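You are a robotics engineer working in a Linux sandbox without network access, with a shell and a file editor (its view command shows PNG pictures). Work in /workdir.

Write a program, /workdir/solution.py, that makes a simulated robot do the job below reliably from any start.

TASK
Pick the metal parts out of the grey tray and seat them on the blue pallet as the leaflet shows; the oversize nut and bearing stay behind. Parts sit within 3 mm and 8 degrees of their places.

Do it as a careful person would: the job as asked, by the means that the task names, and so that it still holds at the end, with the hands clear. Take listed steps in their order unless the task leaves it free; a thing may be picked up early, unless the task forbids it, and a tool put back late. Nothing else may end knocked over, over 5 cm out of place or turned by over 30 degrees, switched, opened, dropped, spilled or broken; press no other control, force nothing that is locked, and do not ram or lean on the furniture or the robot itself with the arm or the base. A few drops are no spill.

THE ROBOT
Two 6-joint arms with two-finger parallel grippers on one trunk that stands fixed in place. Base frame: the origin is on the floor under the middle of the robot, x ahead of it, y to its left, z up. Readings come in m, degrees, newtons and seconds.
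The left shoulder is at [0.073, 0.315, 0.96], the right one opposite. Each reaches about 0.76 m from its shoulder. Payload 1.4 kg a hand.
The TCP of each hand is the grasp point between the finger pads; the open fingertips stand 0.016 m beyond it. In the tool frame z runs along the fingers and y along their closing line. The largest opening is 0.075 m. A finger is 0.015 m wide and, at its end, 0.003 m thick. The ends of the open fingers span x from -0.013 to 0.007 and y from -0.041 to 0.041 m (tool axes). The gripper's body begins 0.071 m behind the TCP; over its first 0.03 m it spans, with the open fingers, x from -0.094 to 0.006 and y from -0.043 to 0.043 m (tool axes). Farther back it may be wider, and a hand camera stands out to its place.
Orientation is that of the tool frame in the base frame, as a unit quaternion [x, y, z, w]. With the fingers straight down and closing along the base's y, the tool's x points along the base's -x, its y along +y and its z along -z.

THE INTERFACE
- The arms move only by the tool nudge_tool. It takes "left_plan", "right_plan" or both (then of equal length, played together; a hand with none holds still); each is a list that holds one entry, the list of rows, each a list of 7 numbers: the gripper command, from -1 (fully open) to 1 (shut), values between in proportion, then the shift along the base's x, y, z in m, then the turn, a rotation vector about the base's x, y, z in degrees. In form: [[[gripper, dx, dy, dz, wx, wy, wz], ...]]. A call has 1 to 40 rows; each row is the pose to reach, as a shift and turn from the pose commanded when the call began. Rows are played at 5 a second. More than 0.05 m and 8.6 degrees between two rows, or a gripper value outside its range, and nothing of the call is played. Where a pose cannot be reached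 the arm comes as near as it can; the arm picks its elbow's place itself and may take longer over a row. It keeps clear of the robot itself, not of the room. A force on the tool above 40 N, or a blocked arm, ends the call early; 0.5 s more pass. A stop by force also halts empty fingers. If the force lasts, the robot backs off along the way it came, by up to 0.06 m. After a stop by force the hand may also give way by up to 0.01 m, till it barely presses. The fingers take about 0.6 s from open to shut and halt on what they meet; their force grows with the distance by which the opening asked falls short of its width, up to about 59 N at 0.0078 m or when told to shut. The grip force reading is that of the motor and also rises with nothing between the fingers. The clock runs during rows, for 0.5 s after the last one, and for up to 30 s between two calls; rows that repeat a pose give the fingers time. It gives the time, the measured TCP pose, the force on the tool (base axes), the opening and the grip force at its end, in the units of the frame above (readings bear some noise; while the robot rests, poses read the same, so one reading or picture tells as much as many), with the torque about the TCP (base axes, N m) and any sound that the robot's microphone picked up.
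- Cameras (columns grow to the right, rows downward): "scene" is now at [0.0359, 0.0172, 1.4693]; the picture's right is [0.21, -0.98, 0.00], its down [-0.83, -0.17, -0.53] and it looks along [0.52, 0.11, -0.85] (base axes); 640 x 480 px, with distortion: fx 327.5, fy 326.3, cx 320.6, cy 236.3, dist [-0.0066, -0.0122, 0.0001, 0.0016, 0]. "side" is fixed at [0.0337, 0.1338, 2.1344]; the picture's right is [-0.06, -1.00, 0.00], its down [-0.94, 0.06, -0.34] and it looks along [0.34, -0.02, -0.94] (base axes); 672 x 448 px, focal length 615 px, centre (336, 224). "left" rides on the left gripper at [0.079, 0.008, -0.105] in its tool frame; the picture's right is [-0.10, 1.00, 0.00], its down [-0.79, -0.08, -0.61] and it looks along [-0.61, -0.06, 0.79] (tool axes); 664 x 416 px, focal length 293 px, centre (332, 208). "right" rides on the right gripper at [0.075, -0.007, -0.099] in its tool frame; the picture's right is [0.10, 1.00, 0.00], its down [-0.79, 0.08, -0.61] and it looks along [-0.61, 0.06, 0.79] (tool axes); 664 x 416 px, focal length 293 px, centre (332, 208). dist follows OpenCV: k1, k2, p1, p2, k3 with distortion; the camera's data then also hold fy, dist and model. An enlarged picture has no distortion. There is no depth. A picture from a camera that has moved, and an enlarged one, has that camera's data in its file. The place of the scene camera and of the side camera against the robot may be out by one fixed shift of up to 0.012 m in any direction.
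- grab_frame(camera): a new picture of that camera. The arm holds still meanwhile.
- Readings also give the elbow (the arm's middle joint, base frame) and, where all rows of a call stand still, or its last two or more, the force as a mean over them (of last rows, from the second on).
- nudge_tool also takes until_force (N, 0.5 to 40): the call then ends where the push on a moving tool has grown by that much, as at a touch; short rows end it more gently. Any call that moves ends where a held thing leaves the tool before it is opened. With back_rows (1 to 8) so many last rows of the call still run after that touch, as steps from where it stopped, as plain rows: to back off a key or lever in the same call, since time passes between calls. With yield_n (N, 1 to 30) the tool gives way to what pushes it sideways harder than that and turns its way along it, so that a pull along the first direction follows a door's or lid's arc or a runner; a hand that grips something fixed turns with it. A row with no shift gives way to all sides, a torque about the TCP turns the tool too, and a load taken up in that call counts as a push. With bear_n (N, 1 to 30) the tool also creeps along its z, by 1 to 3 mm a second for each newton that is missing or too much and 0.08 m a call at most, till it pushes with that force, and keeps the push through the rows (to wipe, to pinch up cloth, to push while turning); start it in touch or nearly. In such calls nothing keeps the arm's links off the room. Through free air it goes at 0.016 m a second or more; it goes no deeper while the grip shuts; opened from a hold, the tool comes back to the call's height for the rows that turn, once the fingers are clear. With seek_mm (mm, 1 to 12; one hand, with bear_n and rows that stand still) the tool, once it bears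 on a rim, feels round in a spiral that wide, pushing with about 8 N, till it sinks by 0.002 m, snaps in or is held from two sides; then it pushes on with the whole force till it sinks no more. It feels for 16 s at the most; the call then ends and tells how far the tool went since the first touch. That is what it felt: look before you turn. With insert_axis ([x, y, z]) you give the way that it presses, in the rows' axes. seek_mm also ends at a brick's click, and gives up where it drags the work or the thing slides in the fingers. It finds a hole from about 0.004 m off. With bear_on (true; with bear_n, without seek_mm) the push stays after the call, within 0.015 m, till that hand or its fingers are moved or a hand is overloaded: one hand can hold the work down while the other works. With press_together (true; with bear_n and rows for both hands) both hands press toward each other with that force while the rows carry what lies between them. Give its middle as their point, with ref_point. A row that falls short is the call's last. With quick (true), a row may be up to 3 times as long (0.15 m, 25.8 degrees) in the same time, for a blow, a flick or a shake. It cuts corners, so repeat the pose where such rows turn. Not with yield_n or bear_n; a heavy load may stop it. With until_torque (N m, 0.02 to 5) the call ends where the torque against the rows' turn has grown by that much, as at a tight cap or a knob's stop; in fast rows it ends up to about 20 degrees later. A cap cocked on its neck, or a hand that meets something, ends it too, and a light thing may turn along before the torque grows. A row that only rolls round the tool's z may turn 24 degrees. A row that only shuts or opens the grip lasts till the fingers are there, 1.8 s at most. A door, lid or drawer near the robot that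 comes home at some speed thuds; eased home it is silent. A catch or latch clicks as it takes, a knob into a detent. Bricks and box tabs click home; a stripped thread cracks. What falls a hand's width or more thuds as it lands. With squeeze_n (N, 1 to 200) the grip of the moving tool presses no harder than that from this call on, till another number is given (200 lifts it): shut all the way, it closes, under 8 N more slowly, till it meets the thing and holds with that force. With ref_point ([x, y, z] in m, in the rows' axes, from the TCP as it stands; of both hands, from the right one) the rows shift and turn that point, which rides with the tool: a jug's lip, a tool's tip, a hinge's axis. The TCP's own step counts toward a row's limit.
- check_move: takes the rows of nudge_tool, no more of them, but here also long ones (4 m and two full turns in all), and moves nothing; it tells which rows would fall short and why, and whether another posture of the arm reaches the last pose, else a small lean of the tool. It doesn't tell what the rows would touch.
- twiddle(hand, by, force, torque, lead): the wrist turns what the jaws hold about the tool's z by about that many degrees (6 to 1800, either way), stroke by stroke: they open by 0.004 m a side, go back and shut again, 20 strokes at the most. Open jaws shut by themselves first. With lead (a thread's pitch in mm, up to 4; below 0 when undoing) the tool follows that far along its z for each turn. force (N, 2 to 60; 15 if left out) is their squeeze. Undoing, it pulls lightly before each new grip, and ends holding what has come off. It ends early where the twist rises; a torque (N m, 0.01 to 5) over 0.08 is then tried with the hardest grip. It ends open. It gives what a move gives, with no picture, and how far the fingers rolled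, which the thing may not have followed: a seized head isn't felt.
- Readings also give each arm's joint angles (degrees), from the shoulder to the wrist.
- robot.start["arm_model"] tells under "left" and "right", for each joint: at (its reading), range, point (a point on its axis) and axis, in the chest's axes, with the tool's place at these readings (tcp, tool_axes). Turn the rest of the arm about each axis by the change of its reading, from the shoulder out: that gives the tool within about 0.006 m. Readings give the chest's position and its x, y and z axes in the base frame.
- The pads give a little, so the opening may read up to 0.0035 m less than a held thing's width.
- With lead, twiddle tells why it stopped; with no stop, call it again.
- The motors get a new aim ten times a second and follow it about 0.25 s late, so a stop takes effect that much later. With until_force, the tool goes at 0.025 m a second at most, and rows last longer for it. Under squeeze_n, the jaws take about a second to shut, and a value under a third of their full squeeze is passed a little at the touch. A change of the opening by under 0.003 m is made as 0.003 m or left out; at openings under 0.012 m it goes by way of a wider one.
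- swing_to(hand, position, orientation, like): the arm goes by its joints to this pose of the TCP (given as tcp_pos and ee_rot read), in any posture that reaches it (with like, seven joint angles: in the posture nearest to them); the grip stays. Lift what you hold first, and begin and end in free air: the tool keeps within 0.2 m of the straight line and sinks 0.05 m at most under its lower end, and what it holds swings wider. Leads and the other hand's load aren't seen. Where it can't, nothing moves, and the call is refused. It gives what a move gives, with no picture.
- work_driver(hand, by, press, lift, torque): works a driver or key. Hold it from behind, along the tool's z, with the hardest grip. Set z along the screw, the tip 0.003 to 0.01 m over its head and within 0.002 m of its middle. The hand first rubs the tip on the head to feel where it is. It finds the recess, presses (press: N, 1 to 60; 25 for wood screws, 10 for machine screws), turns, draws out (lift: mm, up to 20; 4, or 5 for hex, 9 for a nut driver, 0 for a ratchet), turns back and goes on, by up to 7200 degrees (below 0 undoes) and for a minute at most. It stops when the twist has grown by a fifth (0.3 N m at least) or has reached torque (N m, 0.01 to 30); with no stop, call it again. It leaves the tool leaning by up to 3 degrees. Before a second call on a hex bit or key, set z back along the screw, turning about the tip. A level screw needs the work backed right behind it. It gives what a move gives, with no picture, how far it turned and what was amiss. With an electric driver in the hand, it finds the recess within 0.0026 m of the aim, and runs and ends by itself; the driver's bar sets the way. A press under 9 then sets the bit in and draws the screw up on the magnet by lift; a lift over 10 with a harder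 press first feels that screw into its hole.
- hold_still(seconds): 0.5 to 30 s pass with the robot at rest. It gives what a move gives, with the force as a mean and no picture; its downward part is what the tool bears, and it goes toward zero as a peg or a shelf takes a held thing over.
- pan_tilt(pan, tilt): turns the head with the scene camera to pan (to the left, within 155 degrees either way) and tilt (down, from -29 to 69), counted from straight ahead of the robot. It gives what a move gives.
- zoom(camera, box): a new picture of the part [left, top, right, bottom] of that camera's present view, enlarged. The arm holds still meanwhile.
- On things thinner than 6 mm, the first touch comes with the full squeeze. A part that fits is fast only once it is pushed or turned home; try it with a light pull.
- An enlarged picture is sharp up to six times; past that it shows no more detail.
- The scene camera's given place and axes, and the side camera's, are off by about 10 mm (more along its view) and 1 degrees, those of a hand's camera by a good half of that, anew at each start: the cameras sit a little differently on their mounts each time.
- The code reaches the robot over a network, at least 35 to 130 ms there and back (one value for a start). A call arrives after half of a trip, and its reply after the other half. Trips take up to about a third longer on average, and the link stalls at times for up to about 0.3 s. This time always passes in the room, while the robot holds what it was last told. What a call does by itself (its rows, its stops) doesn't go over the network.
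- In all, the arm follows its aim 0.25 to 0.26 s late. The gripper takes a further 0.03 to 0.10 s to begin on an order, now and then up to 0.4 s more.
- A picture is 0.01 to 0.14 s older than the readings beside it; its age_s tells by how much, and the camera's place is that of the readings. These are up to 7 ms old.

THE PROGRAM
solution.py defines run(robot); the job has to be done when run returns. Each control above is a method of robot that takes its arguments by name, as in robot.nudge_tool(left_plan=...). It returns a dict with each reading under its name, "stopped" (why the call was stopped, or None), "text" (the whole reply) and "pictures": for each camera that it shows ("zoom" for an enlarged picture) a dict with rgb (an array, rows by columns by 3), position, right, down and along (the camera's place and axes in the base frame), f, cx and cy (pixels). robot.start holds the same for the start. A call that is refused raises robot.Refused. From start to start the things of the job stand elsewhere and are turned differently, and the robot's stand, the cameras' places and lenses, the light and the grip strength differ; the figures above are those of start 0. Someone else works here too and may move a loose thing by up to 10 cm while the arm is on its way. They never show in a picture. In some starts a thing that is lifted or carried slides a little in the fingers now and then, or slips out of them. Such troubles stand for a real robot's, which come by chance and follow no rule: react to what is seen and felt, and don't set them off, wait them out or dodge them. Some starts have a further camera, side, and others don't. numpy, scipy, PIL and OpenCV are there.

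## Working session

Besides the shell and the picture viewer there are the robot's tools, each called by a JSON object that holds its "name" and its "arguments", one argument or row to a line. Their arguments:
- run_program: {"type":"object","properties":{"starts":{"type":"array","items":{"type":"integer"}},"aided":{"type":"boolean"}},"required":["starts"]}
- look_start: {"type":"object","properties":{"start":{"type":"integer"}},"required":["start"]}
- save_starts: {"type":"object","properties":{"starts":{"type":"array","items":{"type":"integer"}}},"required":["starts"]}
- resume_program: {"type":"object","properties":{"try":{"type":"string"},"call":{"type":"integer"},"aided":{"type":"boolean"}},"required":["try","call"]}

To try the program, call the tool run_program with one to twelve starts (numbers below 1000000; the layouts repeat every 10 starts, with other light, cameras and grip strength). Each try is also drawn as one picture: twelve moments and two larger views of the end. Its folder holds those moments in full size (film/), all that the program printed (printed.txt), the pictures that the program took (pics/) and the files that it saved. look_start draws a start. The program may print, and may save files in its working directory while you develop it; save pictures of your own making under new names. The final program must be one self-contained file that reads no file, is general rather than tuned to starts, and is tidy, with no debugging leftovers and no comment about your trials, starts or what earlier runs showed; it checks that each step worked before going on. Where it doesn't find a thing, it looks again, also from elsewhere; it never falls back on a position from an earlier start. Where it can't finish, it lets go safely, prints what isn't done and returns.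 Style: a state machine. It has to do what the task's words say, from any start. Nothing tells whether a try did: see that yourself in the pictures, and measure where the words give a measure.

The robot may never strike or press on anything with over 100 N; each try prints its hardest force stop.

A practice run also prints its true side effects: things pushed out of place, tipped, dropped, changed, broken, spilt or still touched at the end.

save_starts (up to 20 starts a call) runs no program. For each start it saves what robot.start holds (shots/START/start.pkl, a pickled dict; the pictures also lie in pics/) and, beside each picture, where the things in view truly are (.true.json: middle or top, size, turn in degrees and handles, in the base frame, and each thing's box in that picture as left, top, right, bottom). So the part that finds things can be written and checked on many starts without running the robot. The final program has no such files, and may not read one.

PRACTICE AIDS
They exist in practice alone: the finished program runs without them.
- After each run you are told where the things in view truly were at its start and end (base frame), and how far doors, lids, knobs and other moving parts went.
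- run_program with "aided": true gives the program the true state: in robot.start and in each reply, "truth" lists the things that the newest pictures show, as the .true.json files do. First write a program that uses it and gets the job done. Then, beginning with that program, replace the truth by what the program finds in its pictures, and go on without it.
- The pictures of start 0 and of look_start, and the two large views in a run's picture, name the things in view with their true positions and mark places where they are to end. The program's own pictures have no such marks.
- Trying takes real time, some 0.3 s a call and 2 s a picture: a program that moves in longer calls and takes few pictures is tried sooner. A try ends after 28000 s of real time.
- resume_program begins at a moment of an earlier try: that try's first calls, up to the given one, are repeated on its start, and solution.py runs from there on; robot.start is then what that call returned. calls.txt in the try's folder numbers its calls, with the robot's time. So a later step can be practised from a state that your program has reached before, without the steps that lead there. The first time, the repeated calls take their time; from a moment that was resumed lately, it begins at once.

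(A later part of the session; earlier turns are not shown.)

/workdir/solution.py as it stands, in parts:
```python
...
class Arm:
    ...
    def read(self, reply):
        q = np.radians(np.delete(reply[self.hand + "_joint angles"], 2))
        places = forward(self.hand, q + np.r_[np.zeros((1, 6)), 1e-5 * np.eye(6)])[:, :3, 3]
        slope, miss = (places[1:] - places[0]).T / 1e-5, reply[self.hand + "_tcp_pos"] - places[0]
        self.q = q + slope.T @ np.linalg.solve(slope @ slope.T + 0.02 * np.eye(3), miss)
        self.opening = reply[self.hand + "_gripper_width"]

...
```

View /workdir/runs/058_start204/film.png

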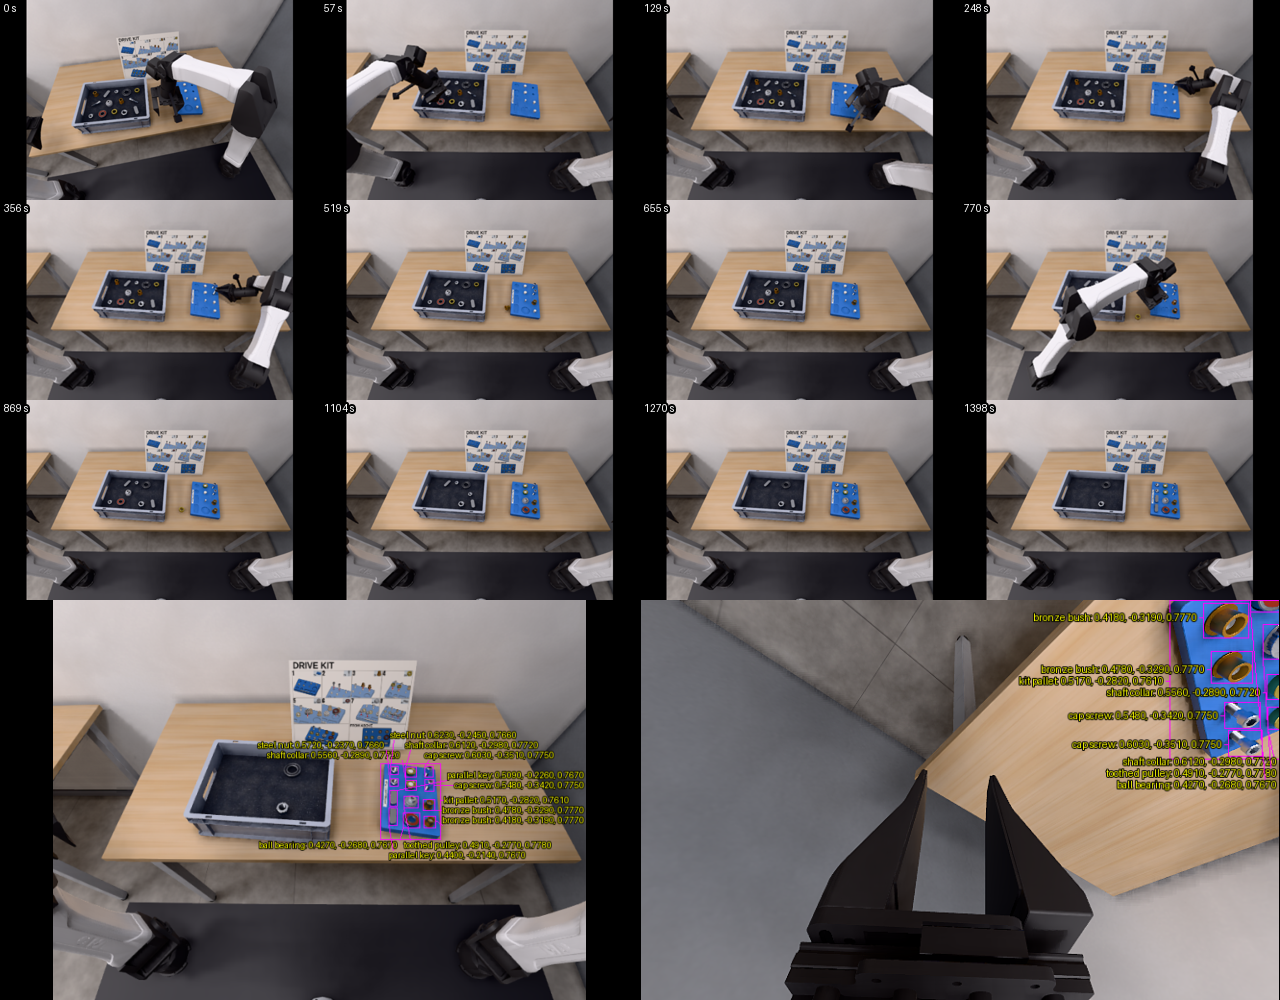

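View /workdir/runs/058_start208/film.png

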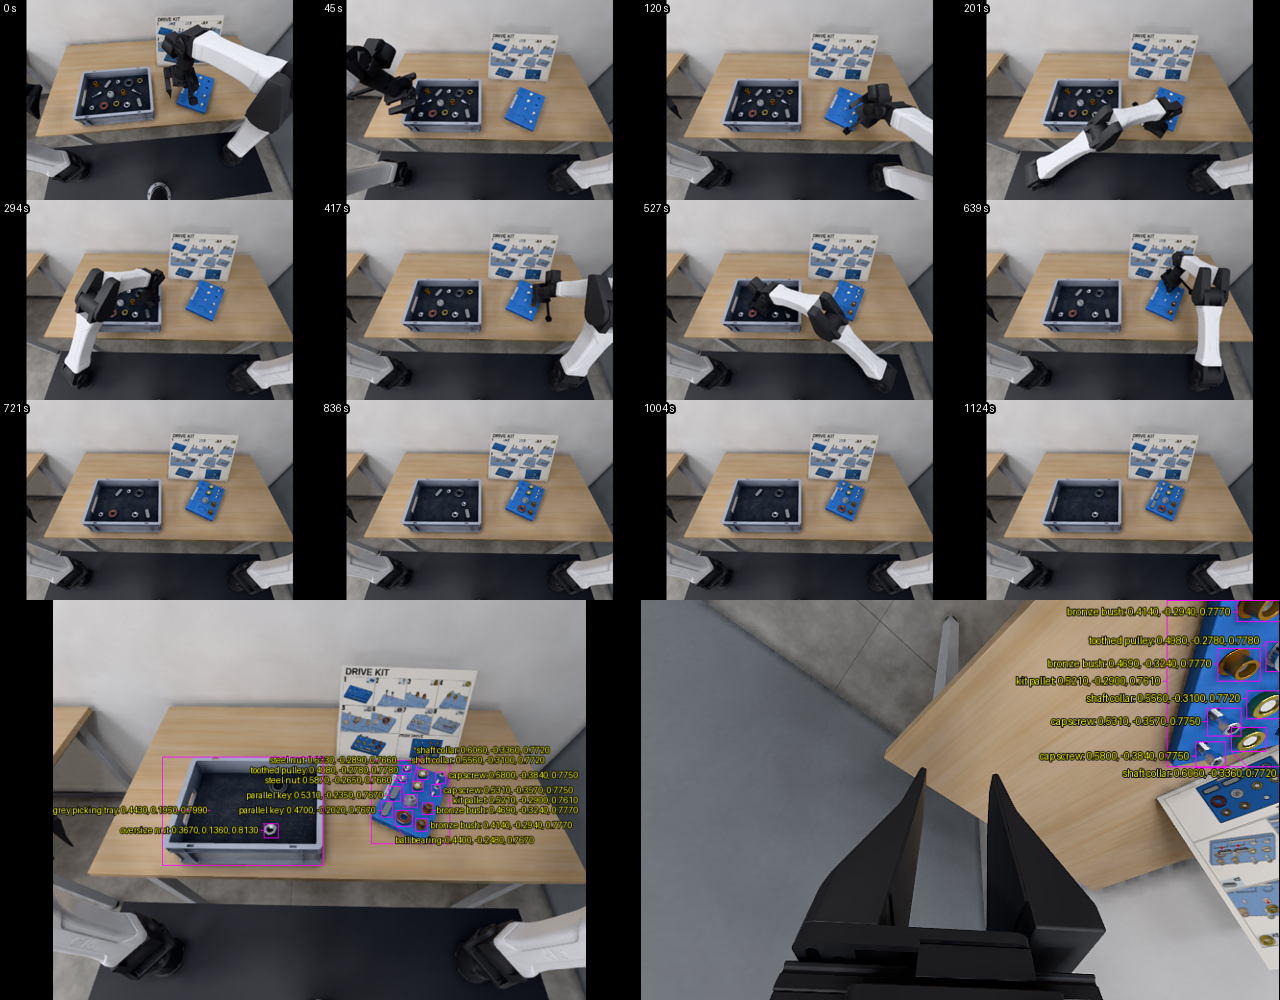

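```bash
cd /workdir/runs; head -4 058_start204/calls.txt; cat 058_start*/calls.txt | awk '/^[0-9]/{ $1="";$2="";$3=""; print}' | sort | uniq -c | sort -rn | head; ls 058_start204; cd ..; python -c "
import ast;ast.parse(open('solution.py').read());print('ok')"; cmp solution.py dev/good_058.py && echo installed
```

```text
1 2.8 s nudge_tool
2 4.1 s nudge_tool
3 4.2 s zoom
4 5.5 s nudge_tool
   4337    nudge_tool
   1272    zoom
   1067    grab_frame
    272    swing_to
     12    pan_tilt
calls.txt
film
film.png
pics
printed.txt
solution.py
ok
installed
```

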